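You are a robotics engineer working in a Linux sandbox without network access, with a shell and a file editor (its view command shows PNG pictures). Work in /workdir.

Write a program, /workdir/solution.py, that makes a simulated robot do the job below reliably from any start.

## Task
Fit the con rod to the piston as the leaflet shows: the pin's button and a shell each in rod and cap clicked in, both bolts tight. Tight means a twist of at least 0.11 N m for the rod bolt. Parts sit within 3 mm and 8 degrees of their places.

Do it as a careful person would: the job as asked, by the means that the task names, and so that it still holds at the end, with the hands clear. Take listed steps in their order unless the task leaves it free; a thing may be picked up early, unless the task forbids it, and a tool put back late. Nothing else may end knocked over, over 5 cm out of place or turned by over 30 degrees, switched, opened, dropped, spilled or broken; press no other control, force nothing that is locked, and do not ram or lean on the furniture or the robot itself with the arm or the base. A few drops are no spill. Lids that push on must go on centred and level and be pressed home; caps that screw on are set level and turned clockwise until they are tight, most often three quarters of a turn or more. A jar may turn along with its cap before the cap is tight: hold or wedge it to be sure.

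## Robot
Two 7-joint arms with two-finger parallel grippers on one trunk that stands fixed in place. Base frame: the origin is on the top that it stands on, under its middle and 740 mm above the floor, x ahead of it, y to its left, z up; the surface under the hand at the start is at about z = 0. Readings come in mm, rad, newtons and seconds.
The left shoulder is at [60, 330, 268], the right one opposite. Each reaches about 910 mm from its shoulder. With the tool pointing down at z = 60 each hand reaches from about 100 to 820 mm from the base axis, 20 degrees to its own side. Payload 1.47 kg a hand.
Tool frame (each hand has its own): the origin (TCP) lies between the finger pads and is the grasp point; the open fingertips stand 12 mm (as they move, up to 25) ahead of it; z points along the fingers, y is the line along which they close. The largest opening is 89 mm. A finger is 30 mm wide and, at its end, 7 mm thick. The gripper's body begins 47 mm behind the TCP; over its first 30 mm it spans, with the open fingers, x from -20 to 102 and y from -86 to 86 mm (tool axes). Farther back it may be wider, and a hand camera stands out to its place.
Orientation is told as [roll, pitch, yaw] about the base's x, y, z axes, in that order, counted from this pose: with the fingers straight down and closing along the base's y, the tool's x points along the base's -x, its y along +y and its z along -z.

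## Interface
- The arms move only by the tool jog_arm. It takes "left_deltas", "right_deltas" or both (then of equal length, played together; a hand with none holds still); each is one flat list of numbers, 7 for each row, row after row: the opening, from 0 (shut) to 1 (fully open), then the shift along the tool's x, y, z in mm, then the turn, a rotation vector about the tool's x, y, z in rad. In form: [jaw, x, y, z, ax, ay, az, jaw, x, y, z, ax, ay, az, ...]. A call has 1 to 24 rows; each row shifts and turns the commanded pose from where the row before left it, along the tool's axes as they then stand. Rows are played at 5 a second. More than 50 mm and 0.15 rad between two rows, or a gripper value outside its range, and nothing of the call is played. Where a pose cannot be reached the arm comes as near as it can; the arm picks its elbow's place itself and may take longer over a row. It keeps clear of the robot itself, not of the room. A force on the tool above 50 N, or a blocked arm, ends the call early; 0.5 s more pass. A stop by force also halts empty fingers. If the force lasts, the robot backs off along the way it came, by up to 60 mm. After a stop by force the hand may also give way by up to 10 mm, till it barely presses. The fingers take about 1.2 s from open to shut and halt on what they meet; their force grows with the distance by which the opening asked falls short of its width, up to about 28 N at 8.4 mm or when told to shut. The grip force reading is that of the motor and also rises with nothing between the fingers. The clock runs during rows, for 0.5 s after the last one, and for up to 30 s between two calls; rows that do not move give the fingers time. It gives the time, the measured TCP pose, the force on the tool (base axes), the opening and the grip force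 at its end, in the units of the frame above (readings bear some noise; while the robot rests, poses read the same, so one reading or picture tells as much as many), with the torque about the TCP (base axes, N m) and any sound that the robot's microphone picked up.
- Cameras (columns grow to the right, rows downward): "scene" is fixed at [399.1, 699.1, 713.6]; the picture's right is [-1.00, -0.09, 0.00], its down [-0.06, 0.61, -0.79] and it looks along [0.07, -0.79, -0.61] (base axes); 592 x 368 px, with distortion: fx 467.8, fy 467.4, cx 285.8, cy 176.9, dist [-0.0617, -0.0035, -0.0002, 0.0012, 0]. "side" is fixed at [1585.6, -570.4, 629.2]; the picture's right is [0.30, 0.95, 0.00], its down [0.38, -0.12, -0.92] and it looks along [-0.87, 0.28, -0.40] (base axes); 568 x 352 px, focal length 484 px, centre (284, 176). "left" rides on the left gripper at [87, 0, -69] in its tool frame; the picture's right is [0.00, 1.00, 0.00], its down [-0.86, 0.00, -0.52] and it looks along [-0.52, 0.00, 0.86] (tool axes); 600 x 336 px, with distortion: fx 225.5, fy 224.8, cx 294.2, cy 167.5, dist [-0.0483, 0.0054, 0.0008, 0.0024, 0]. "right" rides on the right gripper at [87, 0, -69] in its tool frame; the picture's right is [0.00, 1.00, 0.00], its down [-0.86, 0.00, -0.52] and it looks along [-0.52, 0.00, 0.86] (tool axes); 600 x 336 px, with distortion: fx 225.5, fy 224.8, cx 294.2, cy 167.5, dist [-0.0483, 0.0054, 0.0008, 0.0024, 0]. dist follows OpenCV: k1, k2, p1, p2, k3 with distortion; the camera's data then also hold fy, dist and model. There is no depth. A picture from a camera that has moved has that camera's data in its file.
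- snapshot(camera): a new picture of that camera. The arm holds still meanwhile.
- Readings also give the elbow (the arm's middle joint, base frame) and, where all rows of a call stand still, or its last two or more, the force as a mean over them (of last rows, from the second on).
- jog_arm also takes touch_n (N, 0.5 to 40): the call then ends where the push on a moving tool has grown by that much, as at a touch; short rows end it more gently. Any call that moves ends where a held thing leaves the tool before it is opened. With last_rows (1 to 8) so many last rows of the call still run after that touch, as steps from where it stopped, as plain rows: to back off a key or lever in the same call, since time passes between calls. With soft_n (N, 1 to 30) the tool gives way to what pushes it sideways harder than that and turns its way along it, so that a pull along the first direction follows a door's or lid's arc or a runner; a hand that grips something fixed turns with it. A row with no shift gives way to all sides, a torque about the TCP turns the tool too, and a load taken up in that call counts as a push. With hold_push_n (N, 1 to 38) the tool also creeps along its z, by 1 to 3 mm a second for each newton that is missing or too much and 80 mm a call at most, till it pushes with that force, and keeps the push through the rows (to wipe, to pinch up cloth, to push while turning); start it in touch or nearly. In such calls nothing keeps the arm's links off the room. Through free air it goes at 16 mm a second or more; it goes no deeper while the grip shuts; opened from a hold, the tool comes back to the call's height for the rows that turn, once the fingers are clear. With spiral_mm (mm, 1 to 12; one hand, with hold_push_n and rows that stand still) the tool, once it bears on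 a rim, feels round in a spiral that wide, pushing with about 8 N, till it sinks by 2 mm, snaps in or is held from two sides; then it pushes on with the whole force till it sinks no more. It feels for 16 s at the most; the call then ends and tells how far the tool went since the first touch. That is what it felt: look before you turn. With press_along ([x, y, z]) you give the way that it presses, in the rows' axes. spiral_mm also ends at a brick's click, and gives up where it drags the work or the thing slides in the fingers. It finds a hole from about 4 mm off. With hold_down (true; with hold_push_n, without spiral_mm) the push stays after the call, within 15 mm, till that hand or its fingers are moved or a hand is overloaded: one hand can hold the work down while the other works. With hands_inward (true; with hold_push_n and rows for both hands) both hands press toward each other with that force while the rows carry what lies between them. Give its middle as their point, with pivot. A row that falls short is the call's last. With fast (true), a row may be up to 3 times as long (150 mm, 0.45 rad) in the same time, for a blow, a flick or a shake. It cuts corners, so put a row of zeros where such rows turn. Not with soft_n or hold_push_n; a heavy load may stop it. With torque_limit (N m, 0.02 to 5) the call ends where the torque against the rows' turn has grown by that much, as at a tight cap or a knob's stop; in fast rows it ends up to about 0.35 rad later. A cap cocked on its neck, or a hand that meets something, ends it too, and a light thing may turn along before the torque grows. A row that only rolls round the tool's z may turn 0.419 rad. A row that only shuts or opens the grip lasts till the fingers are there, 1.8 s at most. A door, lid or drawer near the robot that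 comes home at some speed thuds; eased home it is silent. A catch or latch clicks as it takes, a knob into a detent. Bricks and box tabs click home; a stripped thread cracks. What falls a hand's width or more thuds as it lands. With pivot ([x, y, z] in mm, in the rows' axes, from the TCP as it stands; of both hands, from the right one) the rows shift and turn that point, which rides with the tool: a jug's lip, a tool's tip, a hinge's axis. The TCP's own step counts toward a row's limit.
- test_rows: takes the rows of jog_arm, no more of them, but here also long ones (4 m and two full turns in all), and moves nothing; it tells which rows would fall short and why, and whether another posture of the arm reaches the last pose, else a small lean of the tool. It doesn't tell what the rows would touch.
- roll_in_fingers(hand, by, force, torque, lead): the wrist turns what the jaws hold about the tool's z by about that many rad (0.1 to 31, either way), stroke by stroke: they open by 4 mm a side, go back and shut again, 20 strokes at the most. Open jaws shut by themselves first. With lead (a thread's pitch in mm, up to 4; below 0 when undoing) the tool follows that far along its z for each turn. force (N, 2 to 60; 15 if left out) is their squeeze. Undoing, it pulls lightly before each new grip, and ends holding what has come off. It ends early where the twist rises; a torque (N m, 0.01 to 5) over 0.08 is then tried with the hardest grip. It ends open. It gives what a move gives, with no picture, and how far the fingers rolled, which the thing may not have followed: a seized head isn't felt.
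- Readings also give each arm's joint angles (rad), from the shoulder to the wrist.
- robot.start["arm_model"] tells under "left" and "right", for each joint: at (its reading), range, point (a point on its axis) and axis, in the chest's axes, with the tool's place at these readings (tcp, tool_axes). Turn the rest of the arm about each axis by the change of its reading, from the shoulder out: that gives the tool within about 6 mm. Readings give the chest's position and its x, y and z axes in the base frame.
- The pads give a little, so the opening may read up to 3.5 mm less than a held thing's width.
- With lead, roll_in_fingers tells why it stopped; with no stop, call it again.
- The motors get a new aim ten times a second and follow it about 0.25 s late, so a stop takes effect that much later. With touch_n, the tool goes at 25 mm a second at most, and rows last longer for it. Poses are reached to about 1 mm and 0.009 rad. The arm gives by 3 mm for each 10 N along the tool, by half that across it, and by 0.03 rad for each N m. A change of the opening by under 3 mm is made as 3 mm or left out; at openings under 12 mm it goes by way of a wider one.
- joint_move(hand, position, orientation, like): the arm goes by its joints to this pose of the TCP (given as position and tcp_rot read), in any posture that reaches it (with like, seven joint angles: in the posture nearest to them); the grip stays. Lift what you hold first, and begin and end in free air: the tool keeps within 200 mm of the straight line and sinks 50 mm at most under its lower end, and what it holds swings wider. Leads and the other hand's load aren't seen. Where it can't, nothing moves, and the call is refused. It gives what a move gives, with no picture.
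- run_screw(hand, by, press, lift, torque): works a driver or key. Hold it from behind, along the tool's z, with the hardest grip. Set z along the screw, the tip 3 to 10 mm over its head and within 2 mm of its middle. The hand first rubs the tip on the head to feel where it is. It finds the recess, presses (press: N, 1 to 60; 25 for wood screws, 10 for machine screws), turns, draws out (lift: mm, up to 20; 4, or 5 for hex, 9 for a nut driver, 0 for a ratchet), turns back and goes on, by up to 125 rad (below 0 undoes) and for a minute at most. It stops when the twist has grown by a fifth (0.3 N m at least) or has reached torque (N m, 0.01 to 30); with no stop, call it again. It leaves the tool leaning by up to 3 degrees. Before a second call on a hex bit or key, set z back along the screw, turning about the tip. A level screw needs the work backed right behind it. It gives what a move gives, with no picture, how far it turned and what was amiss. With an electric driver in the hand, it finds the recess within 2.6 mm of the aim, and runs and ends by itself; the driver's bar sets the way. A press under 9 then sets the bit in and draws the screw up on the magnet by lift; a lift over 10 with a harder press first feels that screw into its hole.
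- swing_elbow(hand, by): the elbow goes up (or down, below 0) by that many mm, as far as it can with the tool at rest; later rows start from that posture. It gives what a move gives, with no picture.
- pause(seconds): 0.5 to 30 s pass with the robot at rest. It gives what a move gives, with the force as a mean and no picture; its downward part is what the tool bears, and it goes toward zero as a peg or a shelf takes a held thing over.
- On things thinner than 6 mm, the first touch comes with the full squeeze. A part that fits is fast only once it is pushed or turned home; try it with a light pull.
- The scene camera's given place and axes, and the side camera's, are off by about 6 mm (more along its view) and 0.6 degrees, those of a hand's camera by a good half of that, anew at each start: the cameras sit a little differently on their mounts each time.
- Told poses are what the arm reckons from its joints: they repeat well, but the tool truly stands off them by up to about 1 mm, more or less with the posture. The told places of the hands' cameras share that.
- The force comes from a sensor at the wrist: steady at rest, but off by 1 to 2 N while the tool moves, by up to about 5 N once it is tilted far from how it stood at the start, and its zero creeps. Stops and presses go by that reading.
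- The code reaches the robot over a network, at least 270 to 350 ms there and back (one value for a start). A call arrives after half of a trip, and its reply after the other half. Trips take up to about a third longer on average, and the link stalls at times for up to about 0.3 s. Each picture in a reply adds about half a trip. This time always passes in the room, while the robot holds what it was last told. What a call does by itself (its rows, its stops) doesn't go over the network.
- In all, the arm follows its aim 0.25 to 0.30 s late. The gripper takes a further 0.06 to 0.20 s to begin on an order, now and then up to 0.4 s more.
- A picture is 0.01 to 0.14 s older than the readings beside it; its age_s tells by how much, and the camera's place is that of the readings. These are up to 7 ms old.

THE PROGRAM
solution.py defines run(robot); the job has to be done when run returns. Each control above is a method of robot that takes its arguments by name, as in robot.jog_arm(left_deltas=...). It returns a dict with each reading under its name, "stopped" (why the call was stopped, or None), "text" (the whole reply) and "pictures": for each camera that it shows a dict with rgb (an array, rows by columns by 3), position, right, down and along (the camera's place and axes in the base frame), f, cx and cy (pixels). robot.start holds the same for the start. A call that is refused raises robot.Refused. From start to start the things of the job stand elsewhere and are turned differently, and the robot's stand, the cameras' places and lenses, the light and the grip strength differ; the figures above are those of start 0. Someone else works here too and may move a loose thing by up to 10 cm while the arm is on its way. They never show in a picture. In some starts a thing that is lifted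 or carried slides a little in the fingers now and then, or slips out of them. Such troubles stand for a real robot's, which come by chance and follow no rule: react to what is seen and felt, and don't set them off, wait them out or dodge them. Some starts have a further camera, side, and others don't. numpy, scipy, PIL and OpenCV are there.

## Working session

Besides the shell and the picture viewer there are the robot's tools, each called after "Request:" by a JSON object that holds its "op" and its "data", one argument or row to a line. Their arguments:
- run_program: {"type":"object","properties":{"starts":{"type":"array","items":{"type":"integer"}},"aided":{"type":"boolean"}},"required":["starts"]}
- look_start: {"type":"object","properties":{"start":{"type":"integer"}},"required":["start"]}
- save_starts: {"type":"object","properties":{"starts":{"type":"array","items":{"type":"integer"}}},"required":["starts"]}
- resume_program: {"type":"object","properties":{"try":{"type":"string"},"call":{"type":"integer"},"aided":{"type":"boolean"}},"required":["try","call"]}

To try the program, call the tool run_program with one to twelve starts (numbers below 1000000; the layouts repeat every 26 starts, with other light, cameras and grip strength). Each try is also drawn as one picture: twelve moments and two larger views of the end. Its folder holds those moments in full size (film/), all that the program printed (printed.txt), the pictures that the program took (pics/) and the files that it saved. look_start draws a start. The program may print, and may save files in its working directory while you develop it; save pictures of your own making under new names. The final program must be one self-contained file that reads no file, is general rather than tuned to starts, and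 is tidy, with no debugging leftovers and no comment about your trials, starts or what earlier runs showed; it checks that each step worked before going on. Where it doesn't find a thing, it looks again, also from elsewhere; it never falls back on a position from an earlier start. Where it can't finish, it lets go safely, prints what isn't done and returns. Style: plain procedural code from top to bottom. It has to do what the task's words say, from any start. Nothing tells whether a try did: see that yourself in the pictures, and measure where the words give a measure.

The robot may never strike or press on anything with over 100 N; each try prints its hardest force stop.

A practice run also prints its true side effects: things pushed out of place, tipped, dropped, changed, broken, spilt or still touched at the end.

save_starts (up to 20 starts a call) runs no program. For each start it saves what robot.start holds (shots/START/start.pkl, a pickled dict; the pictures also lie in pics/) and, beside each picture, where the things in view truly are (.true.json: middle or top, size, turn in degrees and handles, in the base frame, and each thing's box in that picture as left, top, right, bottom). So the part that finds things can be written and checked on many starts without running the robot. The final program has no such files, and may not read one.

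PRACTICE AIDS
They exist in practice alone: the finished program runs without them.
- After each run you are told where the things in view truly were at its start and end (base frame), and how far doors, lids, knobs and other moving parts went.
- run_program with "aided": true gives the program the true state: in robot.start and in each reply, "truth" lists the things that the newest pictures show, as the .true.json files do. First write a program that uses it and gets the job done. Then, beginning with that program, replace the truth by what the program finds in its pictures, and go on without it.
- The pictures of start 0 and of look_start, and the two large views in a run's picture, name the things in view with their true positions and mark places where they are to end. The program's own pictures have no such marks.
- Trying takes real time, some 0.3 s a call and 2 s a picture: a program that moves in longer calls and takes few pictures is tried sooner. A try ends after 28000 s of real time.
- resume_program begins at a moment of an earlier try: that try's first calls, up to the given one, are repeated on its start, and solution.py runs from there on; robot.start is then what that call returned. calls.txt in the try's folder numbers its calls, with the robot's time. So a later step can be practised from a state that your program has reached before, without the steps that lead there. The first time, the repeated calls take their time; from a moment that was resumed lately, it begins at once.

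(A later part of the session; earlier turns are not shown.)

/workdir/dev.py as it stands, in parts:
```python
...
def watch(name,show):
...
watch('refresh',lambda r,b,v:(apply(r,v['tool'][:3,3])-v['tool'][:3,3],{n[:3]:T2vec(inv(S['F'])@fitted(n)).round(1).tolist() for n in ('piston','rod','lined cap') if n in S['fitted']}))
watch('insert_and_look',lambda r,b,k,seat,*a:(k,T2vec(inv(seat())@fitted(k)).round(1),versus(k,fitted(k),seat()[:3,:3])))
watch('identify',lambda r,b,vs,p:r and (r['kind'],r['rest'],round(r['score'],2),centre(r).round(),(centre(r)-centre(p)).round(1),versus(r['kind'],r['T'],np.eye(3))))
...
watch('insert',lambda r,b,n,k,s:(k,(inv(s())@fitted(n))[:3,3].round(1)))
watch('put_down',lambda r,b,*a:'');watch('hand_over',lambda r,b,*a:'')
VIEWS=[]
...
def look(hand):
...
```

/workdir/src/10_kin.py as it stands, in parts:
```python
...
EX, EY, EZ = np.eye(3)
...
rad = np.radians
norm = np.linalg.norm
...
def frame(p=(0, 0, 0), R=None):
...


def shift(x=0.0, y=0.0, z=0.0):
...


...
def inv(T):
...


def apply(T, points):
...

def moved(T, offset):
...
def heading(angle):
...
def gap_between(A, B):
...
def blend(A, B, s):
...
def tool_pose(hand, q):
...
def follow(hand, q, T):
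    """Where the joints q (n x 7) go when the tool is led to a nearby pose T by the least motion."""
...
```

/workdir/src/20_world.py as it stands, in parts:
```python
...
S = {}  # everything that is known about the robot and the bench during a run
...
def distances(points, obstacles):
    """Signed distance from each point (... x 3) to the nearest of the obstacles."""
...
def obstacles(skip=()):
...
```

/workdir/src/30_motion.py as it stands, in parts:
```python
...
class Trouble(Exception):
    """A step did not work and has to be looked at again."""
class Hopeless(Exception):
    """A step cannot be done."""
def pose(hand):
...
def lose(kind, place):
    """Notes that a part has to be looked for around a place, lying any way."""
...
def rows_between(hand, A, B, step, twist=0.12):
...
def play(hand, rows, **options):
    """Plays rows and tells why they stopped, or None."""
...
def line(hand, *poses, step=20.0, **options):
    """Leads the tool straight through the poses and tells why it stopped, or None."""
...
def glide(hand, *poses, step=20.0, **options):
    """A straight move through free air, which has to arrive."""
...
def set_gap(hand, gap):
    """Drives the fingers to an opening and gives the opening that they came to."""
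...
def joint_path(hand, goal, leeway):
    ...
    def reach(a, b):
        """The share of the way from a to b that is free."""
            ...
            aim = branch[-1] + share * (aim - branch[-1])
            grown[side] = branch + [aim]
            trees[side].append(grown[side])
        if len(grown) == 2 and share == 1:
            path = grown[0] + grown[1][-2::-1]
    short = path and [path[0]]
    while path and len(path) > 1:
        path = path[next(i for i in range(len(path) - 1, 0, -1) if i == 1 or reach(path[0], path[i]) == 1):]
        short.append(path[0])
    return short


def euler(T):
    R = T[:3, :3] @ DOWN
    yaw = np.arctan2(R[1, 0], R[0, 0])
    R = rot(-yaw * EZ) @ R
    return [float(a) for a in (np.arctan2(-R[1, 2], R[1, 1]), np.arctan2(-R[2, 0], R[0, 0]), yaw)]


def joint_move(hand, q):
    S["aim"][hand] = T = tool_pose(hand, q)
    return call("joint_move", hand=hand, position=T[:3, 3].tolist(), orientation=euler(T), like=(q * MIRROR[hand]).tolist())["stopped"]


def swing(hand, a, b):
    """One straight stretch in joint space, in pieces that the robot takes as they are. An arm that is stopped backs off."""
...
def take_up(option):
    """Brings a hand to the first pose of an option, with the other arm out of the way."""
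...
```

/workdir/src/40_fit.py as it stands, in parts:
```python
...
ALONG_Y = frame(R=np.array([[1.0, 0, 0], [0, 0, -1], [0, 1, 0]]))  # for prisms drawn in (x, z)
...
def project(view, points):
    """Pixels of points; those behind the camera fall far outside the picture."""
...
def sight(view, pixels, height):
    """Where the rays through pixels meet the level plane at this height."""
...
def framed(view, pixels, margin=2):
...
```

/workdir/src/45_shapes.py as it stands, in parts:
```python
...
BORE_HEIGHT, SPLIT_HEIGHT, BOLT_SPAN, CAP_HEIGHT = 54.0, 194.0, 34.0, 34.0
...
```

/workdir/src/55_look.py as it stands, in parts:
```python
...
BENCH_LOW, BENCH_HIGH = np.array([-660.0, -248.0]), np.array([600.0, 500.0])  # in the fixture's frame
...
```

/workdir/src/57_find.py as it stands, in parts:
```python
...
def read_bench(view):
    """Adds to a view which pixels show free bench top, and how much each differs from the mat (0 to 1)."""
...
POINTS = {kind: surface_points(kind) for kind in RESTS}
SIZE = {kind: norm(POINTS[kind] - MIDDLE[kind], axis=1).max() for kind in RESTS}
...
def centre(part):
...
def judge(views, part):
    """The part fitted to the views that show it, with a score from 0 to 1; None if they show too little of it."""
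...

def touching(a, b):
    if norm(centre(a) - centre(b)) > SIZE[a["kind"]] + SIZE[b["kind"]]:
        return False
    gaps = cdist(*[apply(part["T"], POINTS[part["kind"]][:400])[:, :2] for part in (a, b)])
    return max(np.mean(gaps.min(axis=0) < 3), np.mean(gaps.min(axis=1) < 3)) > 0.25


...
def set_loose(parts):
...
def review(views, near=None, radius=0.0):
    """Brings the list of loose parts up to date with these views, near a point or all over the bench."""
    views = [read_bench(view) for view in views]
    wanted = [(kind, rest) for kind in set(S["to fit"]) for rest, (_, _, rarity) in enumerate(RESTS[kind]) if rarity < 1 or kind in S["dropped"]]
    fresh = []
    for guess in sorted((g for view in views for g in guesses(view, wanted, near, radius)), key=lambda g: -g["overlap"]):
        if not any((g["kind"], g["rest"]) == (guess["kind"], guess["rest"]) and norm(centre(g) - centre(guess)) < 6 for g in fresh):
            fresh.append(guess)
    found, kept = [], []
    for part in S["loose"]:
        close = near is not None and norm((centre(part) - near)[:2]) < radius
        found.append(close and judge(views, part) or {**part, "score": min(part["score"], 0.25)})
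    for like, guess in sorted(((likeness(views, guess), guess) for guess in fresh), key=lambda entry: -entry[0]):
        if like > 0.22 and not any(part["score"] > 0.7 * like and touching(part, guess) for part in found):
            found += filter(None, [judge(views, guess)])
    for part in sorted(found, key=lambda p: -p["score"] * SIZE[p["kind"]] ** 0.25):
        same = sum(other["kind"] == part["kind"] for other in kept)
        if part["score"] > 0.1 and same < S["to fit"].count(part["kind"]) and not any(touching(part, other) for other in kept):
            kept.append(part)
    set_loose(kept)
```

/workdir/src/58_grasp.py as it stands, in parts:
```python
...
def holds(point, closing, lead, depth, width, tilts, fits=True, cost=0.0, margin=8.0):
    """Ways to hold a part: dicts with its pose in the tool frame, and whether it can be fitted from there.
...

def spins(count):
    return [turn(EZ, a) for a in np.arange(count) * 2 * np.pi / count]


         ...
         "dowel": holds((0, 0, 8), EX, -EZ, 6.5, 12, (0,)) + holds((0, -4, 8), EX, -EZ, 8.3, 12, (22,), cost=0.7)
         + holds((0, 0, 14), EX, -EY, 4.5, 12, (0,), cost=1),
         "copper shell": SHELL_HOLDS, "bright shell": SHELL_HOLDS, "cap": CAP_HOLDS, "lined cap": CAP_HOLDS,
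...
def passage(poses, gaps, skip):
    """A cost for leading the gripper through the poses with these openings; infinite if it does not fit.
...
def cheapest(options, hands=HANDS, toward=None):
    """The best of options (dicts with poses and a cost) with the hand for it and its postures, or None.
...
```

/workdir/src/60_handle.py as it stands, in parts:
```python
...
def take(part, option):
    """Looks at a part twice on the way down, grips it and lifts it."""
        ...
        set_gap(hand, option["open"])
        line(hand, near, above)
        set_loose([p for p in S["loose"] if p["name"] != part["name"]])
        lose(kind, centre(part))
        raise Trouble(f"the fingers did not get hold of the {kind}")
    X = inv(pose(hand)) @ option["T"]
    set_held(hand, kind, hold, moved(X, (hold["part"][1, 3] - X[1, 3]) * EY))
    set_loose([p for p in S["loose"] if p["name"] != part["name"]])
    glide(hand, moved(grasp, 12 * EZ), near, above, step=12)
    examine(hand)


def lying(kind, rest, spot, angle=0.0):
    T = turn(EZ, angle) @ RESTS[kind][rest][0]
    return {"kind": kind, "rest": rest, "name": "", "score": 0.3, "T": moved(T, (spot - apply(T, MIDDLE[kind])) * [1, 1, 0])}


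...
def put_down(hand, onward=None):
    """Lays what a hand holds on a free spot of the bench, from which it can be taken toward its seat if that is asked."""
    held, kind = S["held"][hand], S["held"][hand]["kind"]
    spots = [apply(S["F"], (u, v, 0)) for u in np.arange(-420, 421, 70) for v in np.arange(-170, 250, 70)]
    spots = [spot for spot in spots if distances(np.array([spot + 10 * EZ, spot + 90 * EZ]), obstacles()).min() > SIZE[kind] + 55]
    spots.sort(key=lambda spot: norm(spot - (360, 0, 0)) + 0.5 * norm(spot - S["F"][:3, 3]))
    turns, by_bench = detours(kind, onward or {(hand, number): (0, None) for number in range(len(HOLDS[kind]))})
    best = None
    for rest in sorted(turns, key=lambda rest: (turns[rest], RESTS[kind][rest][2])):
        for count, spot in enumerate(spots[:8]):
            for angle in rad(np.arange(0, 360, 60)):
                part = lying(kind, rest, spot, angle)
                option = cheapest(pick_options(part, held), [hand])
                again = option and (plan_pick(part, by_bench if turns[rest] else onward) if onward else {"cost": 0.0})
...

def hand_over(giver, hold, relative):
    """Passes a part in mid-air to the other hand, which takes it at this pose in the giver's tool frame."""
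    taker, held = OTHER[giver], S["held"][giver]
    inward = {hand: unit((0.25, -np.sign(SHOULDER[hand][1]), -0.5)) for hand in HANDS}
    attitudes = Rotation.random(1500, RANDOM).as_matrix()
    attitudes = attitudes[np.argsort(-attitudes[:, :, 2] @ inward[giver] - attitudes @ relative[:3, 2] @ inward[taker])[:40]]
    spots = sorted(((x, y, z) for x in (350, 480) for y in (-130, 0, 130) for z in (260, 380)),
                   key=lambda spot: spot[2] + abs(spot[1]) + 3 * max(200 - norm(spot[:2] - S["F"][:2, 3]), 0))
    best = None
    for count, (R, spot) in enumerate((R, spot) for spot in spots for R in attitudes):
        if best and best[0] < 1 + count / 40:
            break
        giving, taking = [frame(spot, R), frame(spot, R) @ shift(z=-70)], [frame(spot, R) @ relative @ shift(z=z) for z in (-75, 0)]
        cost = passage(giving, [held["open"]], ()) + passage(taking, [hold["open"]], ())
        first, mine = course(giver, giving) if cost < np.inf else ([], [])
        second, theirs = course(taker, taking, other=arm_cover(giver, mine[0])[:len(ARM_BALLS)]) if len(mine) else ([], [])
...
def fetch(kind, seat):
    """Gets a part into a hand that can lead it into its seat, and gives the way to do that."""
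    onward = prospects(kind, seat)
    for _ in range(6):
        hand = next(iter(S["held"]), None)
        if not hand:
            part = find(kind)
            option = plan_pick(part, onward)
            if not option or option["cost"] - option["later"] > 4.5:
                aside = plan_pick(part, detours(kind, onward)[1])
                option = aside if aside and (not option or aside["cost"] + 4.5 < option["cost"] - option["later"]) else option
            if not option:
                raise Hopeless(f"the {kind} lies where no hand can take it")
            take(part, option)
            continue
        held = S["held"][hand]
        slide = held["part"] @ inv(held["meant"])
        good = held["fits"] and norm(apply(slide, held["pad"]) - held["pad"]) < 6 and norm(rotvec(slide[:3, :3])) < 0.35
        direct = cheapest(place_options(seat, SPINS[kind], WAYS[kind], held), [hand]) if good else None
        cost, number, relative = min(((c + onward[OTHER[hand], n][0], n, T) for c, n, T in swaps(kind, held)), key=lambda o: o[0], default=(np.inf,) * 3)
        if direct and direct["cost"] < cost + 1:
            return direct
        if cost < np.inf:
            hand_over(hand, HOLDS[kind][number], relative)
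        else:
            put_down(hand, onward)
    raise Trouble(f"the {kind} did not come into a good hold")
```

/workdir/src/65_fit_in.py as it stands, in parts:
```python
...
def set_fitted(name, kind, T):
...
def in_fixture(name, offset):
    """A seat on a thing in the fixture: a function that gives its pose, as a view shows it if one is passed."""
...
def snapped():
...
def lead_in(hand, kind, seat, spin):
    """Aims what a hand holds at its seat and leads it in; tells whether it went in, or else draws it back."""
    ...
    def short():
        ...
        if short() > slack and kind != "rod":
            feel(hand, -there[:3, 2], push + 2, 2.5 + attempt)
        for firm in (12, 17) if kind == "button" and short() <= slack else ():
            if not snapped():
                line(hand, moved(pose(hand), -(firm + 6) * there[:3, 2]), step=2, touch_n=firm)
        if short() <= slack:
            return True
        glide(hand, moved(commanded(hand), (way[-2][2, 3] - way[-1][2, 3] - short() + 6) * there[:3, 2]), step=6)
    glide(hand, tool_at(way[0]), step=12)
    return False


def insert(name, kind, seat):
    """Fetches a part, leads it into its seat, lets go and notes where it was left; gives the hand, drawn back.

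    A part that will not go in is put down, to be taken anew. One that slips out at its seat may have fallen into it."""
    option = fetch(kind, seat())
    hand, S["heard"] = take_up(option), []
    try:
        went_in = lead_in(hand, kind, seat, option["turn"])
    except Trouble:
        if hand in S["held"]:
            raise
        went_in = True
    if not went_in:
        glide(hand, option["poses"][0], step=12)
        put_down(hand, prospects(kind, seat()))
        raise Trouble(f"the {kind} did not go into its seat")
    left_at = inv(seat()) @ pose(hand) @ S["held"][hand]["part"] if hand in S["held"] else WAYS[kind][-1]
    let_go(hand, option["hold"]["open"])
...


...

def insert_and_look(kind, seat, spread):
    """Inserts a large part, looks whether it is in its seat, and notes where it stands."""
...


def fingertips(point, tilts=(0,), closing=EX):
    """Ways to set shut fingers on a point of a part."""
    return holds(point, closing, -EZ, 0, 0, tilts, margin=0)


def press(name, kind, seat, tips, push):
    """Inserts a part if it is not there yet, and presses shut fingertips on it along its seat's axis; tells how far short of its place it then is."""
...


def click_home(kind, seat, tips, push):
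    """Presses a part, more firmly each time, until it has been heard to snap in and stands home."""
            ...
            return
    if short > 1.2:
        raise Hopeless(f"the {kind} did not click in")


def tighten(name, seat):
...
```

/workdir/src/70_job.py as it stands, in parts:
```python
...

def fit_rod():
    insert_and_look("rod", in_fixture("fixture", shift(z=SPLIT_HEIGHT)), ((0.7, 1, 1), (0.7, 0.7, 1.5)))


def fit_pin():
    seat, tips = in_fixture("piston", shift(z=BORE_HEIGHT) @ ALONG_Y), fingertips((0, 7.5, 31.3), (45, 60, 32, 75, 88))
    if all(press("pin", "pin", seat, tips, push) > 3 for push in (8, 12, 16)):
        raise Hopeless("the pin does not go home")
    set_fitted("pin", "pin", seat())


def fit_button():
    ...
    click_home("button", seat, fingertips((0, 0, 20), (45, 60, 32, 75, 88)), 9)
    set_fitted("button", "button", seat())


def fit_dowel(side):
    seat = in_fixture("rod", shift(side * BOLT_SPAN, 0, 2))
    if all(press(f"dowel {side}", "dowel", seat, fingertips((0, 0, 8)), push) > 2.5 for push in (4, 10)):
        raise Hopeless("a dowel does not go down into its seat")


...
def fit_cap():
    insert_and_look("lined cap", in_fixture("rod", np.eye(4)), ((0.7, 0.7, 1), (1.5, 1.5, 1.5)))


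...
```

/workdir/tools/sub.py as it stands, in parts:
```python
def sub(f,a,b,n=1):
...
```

```bash
cd /workdir && sed -n '/^def follow/,$p' src/10_kin.py && python3 - <<'P'
exec(open('tools/sub.py').read())
sub('src/30_motion.py','''        short.append(path[0])
    return short
''','''        short.append(path[0])
    return lowered(hand, short, reach) if short and hand in S["held"] else short


def lowered(hand, path, reach):
    """A path with its middle brought down to the level of its lower end where that is free, so that a part is carried low."""
    nodes = [path[0]]
    for a, b in zip(path, path[1:]):
        nodes += list(np.linspace(a, b, int(gap_between(tool_pose(hand, a), tool_pose(hand, b))[0] / 170) + 2)[1:])
    level = min(tool_pose(hand, q)[2, 3] for q in (path[0], path[-1]))
    for i in list(range(1, len(nodes) - 1)) * 5:
        T = tool_pose(hand, nodes[i])
        q, arrived = follow(hand, nodes[i][None], moved(T, -40 * EZ))
        if T[2, 3] > level + 25 and arrived[0] and reach(nodes[i - 1], q[0]) == 1 and reach(q[0], nodes[i + 1]) == 1:
            nodes[i] = q[0]
    return nodes
''')
sub('src/60_handle.py','near, above, step=12)\n    examine','near, blend(near, above, 0.3), step=12)\n    examine')
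sub('src/60_handle.py','''    spots = sorted(((x, y, z) for x in (350, 480) for y in (-130, 0, 130) for z in (260, 380)),
                   key=lambda spot: spot[2] + abs(spot[1]) + 3 * max(200 - norm(spot[:2] - S["F"][:2, 3]), 0))''','''    spots = sorted(((x, y, z) for x in (270, 360, 480) for y in (-130, 0, 130) for z in (170, 260, 380)),
                   key=lambda spot: spot[2] + abs(spot[1]) + 3 * max(200 - norm(spot[:2] - S["F"][:2, 3]), 0) + 3 * near_edge(spot))''')
sub('src/60_handle.py','''def lying(''','''def near_edge(spot):
    """How far a spot lies within the strip along the bench's front edge, from which a part may roll off."""
    return max(BENCH_LOW[1] + 170 - apply(inv(S["F"]), spot)[1], 0)


def lying(''')
sub('src/60_handle.py','''0.5 * norm(spot - S["F"][:3, 3]))''','''0.5 * norm(spot - S["F"][:3, 3]) + 2 * near_edge(spot))''')
sub('src/60_handle.py','''def hand_over(''','''def drag_clear(part):
    """Draws a part that no hand can take toward free bench, with shut fingertips set on top of it."""
    kind, others = part["kind"], obstacles([part["name"]])
    points = apply(part["T"], POINTS[kind][:300])
    top = min(points[points[:, 2] > points[:, 2].max() - 2], key=lambda point: norm(point - centre(part)))
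    options = []
    for way in (70 * heading(angle) for angle in rad(np.arange(0, 360, 30))):
        room = distances(points + np.linspace(0, 1, 8)[:, None, None] * way, others).min(axis=1)
        cost = max(4 - room[-1] / 25, 0) + norm(top + way - (380, 0, 0)) / 100 + near_edge(top + way) / 30
        for tips in fingertips((0, 0, 0), (0, 25, 45)) if room.min() > min(room[0], 0) - 1 else ():
            for on in (frame(top) @ G @ inv(tips["part"]) for G in spins(8)):
                poses = [moved(on, 100 * EZ), moved(on, 12 * EZ), on, moved(on, way), moved(on, way + 80 * EZ)]
                options.append({"poses": poses, "cost": cost + tips["cost"]})
    options = [{**o, "cost": o["cost"] + passage(o["poses"], [0], [part["name"]])} for o in sorted(options, key=lambda o: o["cost"])[:200]]
    option = cheapest(options)
    set_loose([p for p in S["loose"] if option or p["name"] != part["name"]])
    if option:
        set_gap(option["hand"], 0)
        hand, (_, near, on, there, away) = take_up(option), option["poses"]
        seen = judge([read_bench(look(hand))], part)
        if not seen or seen["score"] > 0.12:
            glide(hand, near)
            line(hand, moved(on, -8 * EZ), step=2, touch_n=3)
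            play(hand, rows_between(hand, on, there, 3), hold_push_n=4, press_along=(-EZ @ on[:3, :3]).tolist())
            S["aim"][hand] = pose(hand)
            glide(hand, moved(pose(hand), away[:3, 3] - there[:3, 3]))
        set_loose([p for p in S["loose"] if p["name"] != part["name"]])
    lose(kind, centre(part))


def hand_over(''')
sub('src/60_handle.py','''                raise Hopeless(f"the {kind} lies where no hand can take it")
            take(part, option)''','''                drag_clear(part)
                raise Trouble(f"the {kind} lay where no hand could take it")
            take(part, option)''')
sub('src/65_fit_in.py','''def fingertips(point, tilts=(0,), closing=EX):
    """Ways to set shut fingers on a point of a part."""
    return holds(point, closing, -EZ, 0, 0, tilts, margin=0)


''','')
sub('src/58_grasp.py','''def spins(''','''def fingertips(point, tilts=(0,), closing=EX):
    """Ways to set shut fingers on a point of a part."""
    return holds(point, closing, -EZ, 0, 0, tilts, margin=0)


def spins(''')
sub('src/58_grasp.py','''+ holds((0, 0, 14), EX, -EY, 4.5, 12, (0,), cost=1),''','''+ holds((0, 0, 14), EX, -EY, 4.5, 12, (0,), cost=1) + holds((0, 0, 0), EX, -EY, 4.5, 12, (0, 40), False)
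         + holds((0, 0, 0), EZ, -EY, 4.5, 16, (0, 40), False),''')
# overlap in the views
sub('src/57_find.py','''def touching(a, b):
    if norm(centre(a) - centre(b)) > SIZE[a["kind"]] + SIZE[b["kind"]]:
        return False
    gaps = cdist(*[apply(part["T"], POINTS[part["kind"]][:400])[:, :2] for part in (a, b)])
    return max(np.mean(gaps.min(axis=0) < 3), np.mean(gaps.min(axis=1) < 3)) > 0.25
''','''def clashing(views, a, b):
    """Whether two parts claim the same patch, on the bench or in all the views that show them."""
    if norm(centre(a) - centre(b)) > SIZE[a["kind"]] + SIZE[b["kind"]] + 40:
        return False
    points = [apply(part["T"], POINTS[part["kind"]][:400]) for part in (a, b)]

    def shared(flats):
        gaps = cdist(*[flat[:, :2] for flat in flats])
        return max(np.mean(gaps.min(axis=0) < 3), np.mean(gaps.min(axis=1) < 3))

    seen = [shared([sight(view, project(view, p), 0) for p in points]) for view in views if framed(view, project(view, centre(a)), 0)]
    return shared(points) > 0.25 or min(seen, default=0) > 0.6
''')
sub('src/57_find.py','touching(part, guess)','clashing(views, part, guess)')
sub('src/57_find.py','touching(part, other)','clashing(views, part, other)')
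s=open('src/65_fit_in.py').read()
a=s.index('def insert_and_look'); b=s.index('def press(')
s=s[:a]+s[b:]
s=s.replace('''    hand, S["heard"] = take_up(option), []
    try:
        went_in = lead_in(hand, kind, seat, option["turn"])
    except Trouble:
        if hand in S["held"]:
            raise
''','''    hand, S["heard"] = option["hand"], []
    try:
        went_in = lead_in(take_up(option), kind, seat, option["turn"])
    except Trouble:
        if hand in S["held"] or norm(apply(inv(seat()), S["last seen"][kind])[:2]) > 10 + SIZE[kind] / 8:
            raise
''').replace('; gives the hand, drawn back.','.').replace('''step=12)
    return hand


def missing''','''step=12)


def missing''')
open('src/65_fit_in.py','w').write(s)
sub('src/70_job.py','''def fit_rod():
    insert_and_look("rod", in_fixture("fixture", shift(z=SPLIT_HEIGHT)), ((0.7, 1, 1), (0.7, 0.7, 1.5)))


def fit_pin():
    seat, tips = in_fixture("piston", shift(z=BORE_HEIGHT) @ ALONG_Y), fingertips((0, 7.5, 31.3), (45, 60, 32, 75, 88))
    if all(press("pin", "pin", seat, tips, push) > 3 for push in (8, 12, 16)):
        raise Hopeless("the pin does not go home")
    set_fitted("pin", "pin", seat())
''','''def fit_rod():
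    push_home("rod", "rod", in_fixture("fixture", shift(z=SPLIT_HEIGHT)), fingertips((0, 0, -20.2), closing=EY), (4, 10))


def fit_pin():
    seat = in_fixture("piston", shift(z=BORE_HEIGHT) @ ALONG_Y)
    push_home("pin", "pin", seat, fingertips((0, 7.5, 31.3), (45, 60, 32, 75, 88)), (8, 12, 16))
''')
sub('src/70_job.py','''    seat = in_fixture("rod", shift(side * BOLT_SPAN, 0, 2))
    if all(press(f"dowel {side}", "dowel", seat, fingertips((0, 0, 8)), push) > 2.5 for push in (4, 10)):
        raise Hopeless("a dowel does not go down into its seat")
''','''    push_home(f"dowel {side}", "dowel", in_fixture("rod", shift(side * BOLT_SPAN, 0, 2)), fingertips((0, 0, 8)), (4, 10))
''')
sub('src/70_job.py','''    insert_and_look("lined cap", in_fixture("rod", np.eye(4)), ((0.7, 0.7, 1), (1.5, 1.5, 1.5)))''','''    push_home("lined cap", "lined cap", in_fixture("rod", np.eye(4)), fingertips((0, 0, 32.5)), (8, 16))''')
sub('src/70_job.py','''    set_fitted("button", "button", seat())
''','')
sub('src/65_fit_in.py','''def click_home(''','''def push_home(name, kind, seat, tips, pushes):
    """Presses a part, more firmly each time, until it stands home."""
    if all(press(name, kind, seat, tips, push) > 2.8 for push in pushes):
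        raise Hopeless(f"the {kind} does not go home")
    set_fitted(name, kind, seat())


def click_home(''')
sub('src/65_fit_in.py','''            return
    if short > 1.2:
        raise Hopeless(f"the {kind} did not click in")
''','''            break
    if short > (3 if snapped() else 1.2):
        raise Hopeless(f"the {kind} did not click in")
    set_fitted(kind, kind, seat())
''')
s=open('dev.py').read()
s='\n'.join(l for l in s.split('\n') if not l.startswith("watch('insert_and_look'"))
s=s.replace("watch('put_down',lambda r,b,*a:'')","watch('drag_clear',lambda r,b,p:(p['kind'],centre(p).round()));watch('put_down',lambda r,b,*a:'')")
open('dev.py','w').write(s)
P
sh b.sh; sed -n '/^def sight(/,/^def /p' src/40_fit.py
```

```text
def follow(hand, q, T):
    """Where the joints q (n x 7) go when the tool is led to a nearby pose T by the least motion."""
    for _ in range(3):
        Rs, ps = links(hand, q)
        spin = np.stack([Rs[i][:, :, a] for i, a in enumerate((2, 1, 2, 1, 2, 1, 2))], axis=1)
        arm = ps[6][:, None] - np.stack(ps, axis=1)
        J = np.swapaxes(np.concatenate([np.cross(spin, arm) / 300, spin], axis=2), 1, 2)
        twist = 0.5 * np.cross(Rs[6], T[:3, :3][None], axis=1).sum(axis=2)
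        error = np.concatenate([(T[:3, 3] - ps[6]) / 300, twist], axis=1)
        step = np.linalg.solve(J @ np.swapaxes(J, 1, 2) + 1e-4 * np.eye(6), error[:, :, None])
        q = q + (np.swapaxes(J, 1, 2) @ step)[:, :, 0]
    return q, norm(error, axis=1) < 0.004
def sight(view, pixels, height):
    """Where the rays through pixels meet the level plane at this height."""
    xy = wanted = (np.asarray(pixels, float) - view["centre"]) / view["focal"]
    for _ in range(6):
        xy = xy + wanted - distort(view, xy)
    rays = np.concatenate([xy, np.ones(xy.shape[:-1] + (1,))], axis=-1) @ view["camera"][:3, :3].T
    eye = view["camera"][:3, 3]
    return eye + rays * (height - eye[2]) / np.minimum(rays[..., 2:], -1e-3)


def framed(view, pixels, margin=2):
```

Request:
{"op": "run_program", "data": {
  "starts": [11,15,18,19,21,23],
  "aided": true
}}

```text
start 11: the program ran to its end; ended at 300 s after 153 calls; force stops 0; side effects: pr pin is still touched; picture: runs/033_start11/film.png
truly, at the start (base frame, mm): con rod middle [163.0, -22.0, 12.0], turned 177.0 degrees; gudgeon pin middle [130.0, -429.0, 26.0], turned -90.0 degrees; rod cap middle [316.0, -219.0, 17.0], turned 109.0 degrees; ring dowel middle [27.0, -530.0, 8.0], turned -118.0 degrees; ring dowel middle [191.0, -606.0, 8.0], turned -100.0 degrees; pin button middle [286.0, -645.0, 10.0], turned 150.0 degrees; copper bearing shell middle [297.0, 17.0, 13.0], turned 23.0 degrees; bright bearing shell middle [219.0, 105.0, 13.0], turned -79.0 degrees; rod bolt middle [321.0, -406.0, 6.0], turned 91.0 degrees; rod bolt middle [410.0, -397.0, 6.0], turned 71.0 degrees; leaflet middle [532.0, -86.0, 133.0], turned -110.0 degrees; slipper piston middle [210.0, -250.0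, 45.0], turned -90.0 degrees
truly, at the end (base frame, mm): con rod middle [209.0, -250.0, 115.0], turned -90.0 degrees; gudgeon pin middle [124.0, -236.0, 78.0], turned 90.0 degrees; rod cap middle [316.0, -219.0, 17.0], turned 109.0 degrees; ring dowel middle [27.0, -530.0, 8.0], turned -118.0 degrees; ring dowel middle [191.0, -606.0, 8.0], turned -100.0 degrees; pin button middle [286.0, -645.0, 10.0], turned 150.0 degrees; copper bearing shell middle [297.0, 17.0, 13.0], turned 23.0 degrees; bright bearing shell middle [219.0, 105.0, 13.0], turned -79.0 degrees; rod bolt middle [321.0, -406.0, 6.0], turned 91.0 degrees; rod bolt middle [410.0, -397.0, 6.0], turned 71.0 degrees; slipper piston middle [210.0, -250.0, 45.0], turned -90.0 degrees
the pin: the right hand did not arrive (None); trying again
the pin: the right hand did not arrive (None); trying again
the pin: the right hand did not arrive (None); trying again
the pin: the right hand did not arrive (None); trying again
the pin: the right hand did not arrive (None); trying again
the pin: the right hand did not arrive (None); trying again
the pin: the right hand did not arrive (None); trying again
the pin: the right hand did not arrive (None); trying again
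the pin: the right hand did not arrive (None); trying again
the pin: the right hand did not arrive (None); trying again
the pin: the right hand did not arrive (None); trying again
the pin: the right hand did not arrive (None); trying again
Stopped: it failed too often. Not done: the pin, the pin's button, the first dowel, the second dowel, the shell in the rod, the shell in the cap, the cap on the rod, the first bolt, the second bolt, tightening the first bolt, tightening the second bolt
clearing the right hand: there is no way to put the pin down
clearing the right hand: there is no way to put the pin down
clearing the right hand: there is no way to put the pin down

start 15: the program ran to its end; ended at 892 s after 415 calls; force stops 0; side effects: none; picture: runs/033_start15/film.png
truly, at the start (base frame, mm): con rod middle [70.0, 151.0, 12.0], turned 151.0 degrees; gudgeon pin middle [80.0, -179.0, 26.0], turned -90.0 degrees; rod cap middle [265.0, -110.0, 17.0], turned 63.0 degrees; ring dowel middle [115.0, -128.0, 8.0], turned -86.0 degrees; ring dowel middle [160.0, -161.0, 8.0], turned 74.0 degrees; pin button middle [153.0, -272.0, 10.0], turned -86.0 degrees; copper bearing shell middle [274.0, 68.0, 13.0], turned -160.0 degrees; bright bearing shell middle [285.0, 372.0, 13.0], turned 178.0 degrees; rod bolt middle [304.0, -24.0, 6.0], turned 95.0 degrees; rod bolt middle [42.0, -113.0, 6.0], turned 147.0 degrees; leaflet middle [456.0, 341.0, 133.0], turned -85.0 degrees; slipper piston middle [160.0, 0.0, 45.0], turned -90.0 degrees
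truly, at the end (base frame, mm): con rod middle [160.0, 0.0, 115.0], turned -90.0 degrees; gudgeon pin middle [124.0, -184.0, 19.0], turned -103.0 degrees; rod cap middle [265.0, -110.0, 17.0], turned 63.0 degrees; ring dowel middle [115.0, -128.0, 8.0], turned -86.0 degrees; ring dowel middle [159.0, -161.0, 8.0], turned 79.0 degrees; pin button middle [153.0, -272.0, 10.0], turned -86.0 degrees; copper bearing shell middle [274.0, 68.0, 13.0], turned -160.0 degrees; bright bearing shell middle [285.0, 372.0, 13.0], turned 178.0 degrees; rod bolt middle [304.0, -24.0, 6.0], turned 95.0 degrees; rod bolt middle [42.0, -113.0, 6.0], turned 147.0 degrees
the rod in the piston: the rod has left the fingers; trying again
the rod in the piston: the left arm found no way; trying again
the pin: the pin lay where no hand could take it; trying again
the pin: the pin lay where no hand could take it; trying again
the pin: the pin lay where no hand could take it; trying again
the pin: the pin lay where no hand could take it; trying again
the pin: the pin lay where no hand could take it; trying again
the pin: the pin lay where no hand could take it; trying again
the pin: the pin lay where no hand could take it; trying again
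the pin: the pin lay where no hand could take it; trying again
the pin: the pin lay where no hand could take it; trying again
the pin: the pin lay where no hand could take it; trying again
the pin: the pin lay where no hand could take it; trying again
the pin: the pin lay where no hand could take it; trying again
Stopped: it failed too often. Not done: the pin, the pin's button, the first dowel, the second dowel, the shell in the rod, the shell in the cap, the cap on the rod, the first bolt, the second bolt, tightening the first bolt, tightening the second bolt

start 18: the program ran to its end; ended at 770 s after 383 calls; force stops 0; side effects: pr pin on the floor; picture: runs/033_start18/film.png
truly, at the start (base frame, mm): con rod middle [689.0, -272.0, 12.0], turned 56.0 degrees; gudgeon pin middle [382.0, -71.0, 26.0], turned 135.0 degrees; rod cap middle [647.0, -442.0, 17.0], turned 152.0 degrees; ring dowel middle [331.0, -338.0, 8.0], turned 112.0 degrees; ring dowel middle [331.0, -131.0, 8.0], turned -166.0 degrees; pin button middle [555.0, -332.0, 10.0], turned -107.0 degrees; copper bearing shell middle [674.0, -540.0, 17.0], turned 55.0 degrees; bright bearing shell middle [706.0, -599.0, 12.0], turned -174.0 degrees; rod bolt middle [360.0, -196.0, 6.0], turned 172.0 degrees; rod bolt middle [243.0, 30.0, 6.0], turned 49.0 degrees; leaflet middle [439.0, -657.0, 133.0], turned 139.0 degrees; slipper piston middle [453.0, -255.0, 45.0], turned 135.0 degrees
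truly, at the end (base frame, mm): con rod middle [453.0, -255.0, 115.0], turned 135.0 degrees; gudgeon pin middle [640.0, -28.0, -728.0], turned 140.0 degrees; rod cap middle [647.0, -442.0, 17.0], turned 152.0 degrees; ring dowel middle [331.0, -338.0, 8.0], turned 112.0 degrees; ring dowel middle [331.0, -131.0, 8.0], turned -166.0 degrees; pin button middle [555.0, -332.0, 10.0], turned -107.0 degrees; copper bearing shell middle [674.0, -540.0, 17.0], turned 55.0 degrees; bright bearing shell middle [706.0, -599.0, 12.0], turned -174.0 degrees; rod bolt middle [360.0, -196.0, 6.0], turned 172.0 degrees; rod bolt middle [243.0, 30.0, 6.0], turned 49.0 degrees; leaflet middle [439.0, -657.0, 133.0], turned 139.0 degrees
the pin: the pin has left the fingers; trying again
the pin: the pin lay where no hand could take it; trying again
the pin: the pin lay where no hand could take it; trying again
the pin: the part is not where it was; trying again
the pin: the pin lay where no hand could take it; trying again
the pin: the part is not where it was; trying again
the pin: the pin lay where no hand could take it; trying again
the pin: the part is not where it was; trying again
the pin: the part is not where it was; trying again
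the pin: the right arm found no way; trying again
the pin: the part is not where it was; trying again
the pin: the pin lay where no hand could take it; trying again
Stopped: it failed too often. Not done: the pin, the pin's button, the first dowel, the second dowel, the shell in the rod, the shell in the cap, the cap on the rod, the first bolt, the second bolt, tightening the first bolt, tightening the second bolt

start 19: the program ran to its end; ended at 954 s after 401 calls; force stops 0; side effects: none; picture: runs/033_start19/film.png
truly, at the start (base frame, mm): con rod middle [186.0, 184.0, 12.0], turned -159.0 degrees; gudgeon pin middle [130.0, -229.0, 26.0], turned -90.0 degrees; rod cap middle [352.0, -3.0, 17.0], turned -11.0 degrees; ring dowel middle [150.0, -401.0, 8.0], turned -124.0 degrees; ring dowel middle [296.0, -218.0, 8.0], turned -23.0 degrees; pin button middle [380.0, 67.0, 10.0], turned -57.0 degrees; copper bearing shell middle [103.0, 10.0, 13.0], turned -160.0 degrees; bright bearing shell middle [303.0, 126.0, 13.0], turned -102.0 degrees; rod bolt middle [427.0, -175.0, 6.0], turned -18.0 degrees; rod bolt middle [332.0, -289.0, 6.0], turned 89.0 degrees; leaflet middle [531.0, 211.0, 133.0], turned -85.0 degrees; slipper piston middle [210.0, -50.0, 45.0], turned -90.0 degrees; parts carton middle [630.0, -490.0, 35.0], turned -93.0 degrees
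truly, at the end (base frame, mm): con rod middle [210.0, -50.0, 115.0], turned -90.0 degrees; gudgeon pin middle [211.0, -50.0, 53.0], turned 89.0 degrees; rod cap middle [352.0, -3.0, 17.0], turned -11.0 degrees; ring dowel middle [150.0, -401.0, 8.0], turned -124.0 degrees; ring dowel middle [296.0, -218.0, 8.0], turned -23.0 degrees; pin button middle [175.0, -49.0, 54.0], turned 89.0 degrees; copper bearing shell middle [103.0, 10.0, 13.0], turned -160.0 degrees; bright bearing shell middle [303.0, 126.0, 13.0], turned -102.0 degrees; rod bolt middle [427.0, -175.0, 6.0], turned -18.0 degrees; rod bolt middle [332.0, -289.0, 6.0], turned 89.0 degrees; slipper piston middle [210.0, -50.0, 45.0], turned -91.0 degrees
the rod in the piston: the fingers did not get hold of the rod; trying again
the rod in the piston: the fingers did not get hold of the rod; trying again
the rod in the piston: the fingers did not get hold of the rod; trying again
the rod in the piston: the fingers did not get hold of the rod; trying again
the rod in the piston: the fingers did not get hold of the rod; trying again
the pin: the pin has left the fingers; trying again
the pin: the left arm found no way; trying again
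the pin: the left arm found no way; trying again
the pin's button: the left arm found no way; trying again
the pin's button: the left arm found no way; trying again
the pin's button: the left arm found no way; trying again
the pin's button: the left arm found no way; trying again
the pin's button: the left arm found no way; trying again
the pin's button: the left arm found no way; trying again
the pin's button: the left arm found no way; trying again
the pin's button: the left arm found no way; trying again
the pin's button: the left arm found no way; trying again
the pin's button: the left arm found no way; trying again
the pin's button: the left arm found no way; trying again
the pin's button: the left arm found no way; trying again
Stopped: it failed too often. Not done: the pin's button, the first dowel, the second dowel, the shell in the rod, the shell in the cap, the cap on the rod, the first bolt, the second bolt, tightening the first bolt, tightening the second bolt
clearing the left hand: the left arm found no way
clearing the left hand: the left arm found no way
clearing the left hand: the left arm found no way

start 21: the program ran to its end; ended at 479 s after 252 calls; force stops 0; side effects: none; picture: runs/033_start21/film.png
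truly, at the start (base frame, mm): con rod middle [40.0, 494.0, 12.0], turned -157.0 degrees; gudgeon pin middle [130.0, 71.0, 26.0], turned -90.0 degrees; rod cap middle [324.0, 370.0, 17.0], turned 56.0 degrees; ring dowel middle [342.0, 216.0, 8.0], turned 91.0 degrees; pin button middle [468.0, 114.0, 10.0], turned 16.0 degrees; copper bearing shell middle [242.0, 458.0, 13.0], turned 12.0 degrees; bright bearing shell middle [115.0, 764.0, 13.0], turned -116.0 degrees; rod bolt middle [16.0, 234.0, 6.0], turned -160.0 degrees; rod bolt middle [267.0, 122.0, 6.0], turned 131.0 degrees; slipper piston middle [210.0, 250.0, 45.0], turned -90.0 degrees
truly, at the end (base frame, mm): con rod middle [210.0, 250.0, 115.0], turned -89.0 degrees; gudgeon pin middle [186.0, 249.0, 53.0], turned 92.0 degrees; rod cap middle [324.0, 370.0, 17.0], turned 56.0 degrees; pin button middle [468.0, 114.0, 10.0], turned 16.0 degrees; copper bearing shell middle [242.0, 458.0, 13.0], turned 12.0 degrees; bright bearing shell middle [115.0, 764.0, 13.0], turned -116.0 degrees; rod bolt middle [16.0, 234.0, 6.0], turned -160.0 degrees; rod bolt middle [267.0, 122.0, 6.0], turned 131.0 degrees
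the rod in the piston: the rod has left the fingers; trying again
the pin: the left hand did not arrive (None); trying again
the pin: the left hand did not arrive (None); trying again
the pin: the left hand did not arrive (None); trying again
the pin: the left hand did not arrive (None); trying again
the pin: the left hand did not arrive (None); trying again
the pin: the left hand did not arrive (None); trying again
the pin: the left hand did not arrive (None); trying again
the pin: the left hand did not arrive (None); trying again
the pin: the left hand did not arrive (None); trying again
the pin: the left hand did not arrive (None); trying again
the pin: the left hand did not arrive (None); trying again
the pin: the left hand did not arrive (None); trying again
Stopped: it failed too often. Not done: the pin, the pin's button, the first dowel, the second dowel, the shell in the rod, the shell in the cap, the cap on the rod, the first bolt, the second bolt, tightening the first bolt, tightening the second bolt

start 23: the program ran to its end; ended at 305 s after 148 calls; force stops 0; side effects: none; picture: runs/033_start23/film.png
truly, at the start (base frame, mm): con rod middle [230.0, 545.0, 12.0], turned -178.0 degrees; gudgeon pin middle [130.0, 171.0, 26.0], turned -90.0 degrees; rod cap middle [106.0, 686.0, 17.0], turned -172.0 degrees; ring dowel middle [76.0, 95.0, 8.0], turned -113.0 degrees; ring dowel middle [123.0, 252.0, 8.0], turned -114.0 degrees; pin button middle [91.0, 458.0, 10.0], turned 49.0 degrees; copper bearing shell middle [318.0, 634.0, 13.0], turned 171.0 degrees; bright bearing shell middle [316.0, 222.0, 13.0], turned 23.0 degrees; rod bolt middle [235.0, 49.0, 8.0], turned 130.0 degrees; rod bolt middle [169.0, 214.0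, 6.0], turned 127.0 degrees; parts carton middle [630.0, -90.0, 35.0], turned -93.0 degrees; slipper piston middle [210.0, 350.0, 45.0], turned -90.0 degrees
truly, at the end (base frame, mm): con rod middle [210.0, 350.0, 115.0], turned -90.0 degrees; gudgeon pin middle [130.0, 171.0, 26.0], turned -90.0 degrees; rod cap middle [106.0, 686.0, 17.0], turned -172.0 degrees; ring dowel middle [76.0, 95.0, 8.0], turned -113.0 degrees; ring dowel middle [123.0, 252.0, 8.0], turned -114.0 degrees; copper bearing shell middle [318.0, 634.0, 13.0], turned 171.0 degrees; bright bearing shell middle [316.0, 222.0, 13.0], turned 23.0 degrees; rod bolt middle [235.0, 49.0, 8.0], turned 130.0 degrees; rod bolt middle [169.0, 214.0, 6.0], turned 127.0 degrees
the rod in the piston: the rod has left the fingers; trying again
the rod in the piston: the part is not where it was; trying again
the rod in the piston: the part is not where it was; trying again
Stopped: no hand gets to the rod to press it. Not done: the rod in the piston, the pin, the pin's button, the first dowel, the second dowel, the shell in the rod, the shell in the cap, the cap on the rod, the first bolt, the second bolt, tightening the first bolt, tightening the second bolt
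```

```bash
cd /workdir && wc -l src/*.py && cat b.sh && ls runs | tail -20 && cat tools/lg.sh
```

```text
   168 src/10_kin.py
   150 src/20_world.py
   289 src/30_motion.py
   260 src/40_fit.py
    87 src/45_shapes.py
   143 src/55_look.py
   228 src/57_find.py
   184 src/58_grasp.py
   272 src/60_handle.py
   207 src/65_fit_in.py
   148 src/70_job.py
  2136 total
# sh b.sh [RUN_FOLDER FIRST_STEP LAST_STEP]: dev build, optionally resuming with the saved state of that step
cd /workdir; cat src/[1-7]*.py dev.py > solution.py
if [ -n "$1" ]; then python3 - "$@" <<'P'
import sys,pickle,re
d,i,j=sys.argv[1],int(sys.argv[2]),int(sys.argv[3])
st=pickle.dumps(pickle.load(open(f'runs/{d}/step{i}.pkl','rb'))['S']).hex()
open('solution.py','a').write(f"RESUME={(d,i,j)!r}\nSTATE={st!r}\n")
print([l for l in open(f'runs/{d}/log.txt') if l.startswith(f'===== {i} ')])
P
fi
python3 -m pyflakes solution.py 2>/dev/null | head
029_start5
030_start5
031_start10
031_start12
031_start14
031_start5
031_start7
031_start8
032_start14
032_start16
032_start17
032_start20
032_start22
032_start24
033_start11
033_start15
033_start18
033_start19
033_start21
033_start23
# lg.sh RUN [from step] [to step]: the notes of a log without the plain moves
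f=$(ls -d /workdir/runs/$1* | head -1)/log.txt
awk -v a="${2:-0}" -v b="${3:-99}" '/^===== [0-9]/{s=$2+0;on=(s>=a&&s<=b)} on||(a<0)' $f | grep -E "#|=====|!!!|stopped|heard|went since|Error|roll${X:+|$X}" | grep -v -E "# (review|take${N:+|$N})|REFUSED" | sed -E 's/stopped in row/row/; s/right hand: |left hand: //; s/ pis:.*\] \[/ [/; s/jog_a //; s/ +/ /g; s/\. / /g' | cut -c1-${W:-150}
```

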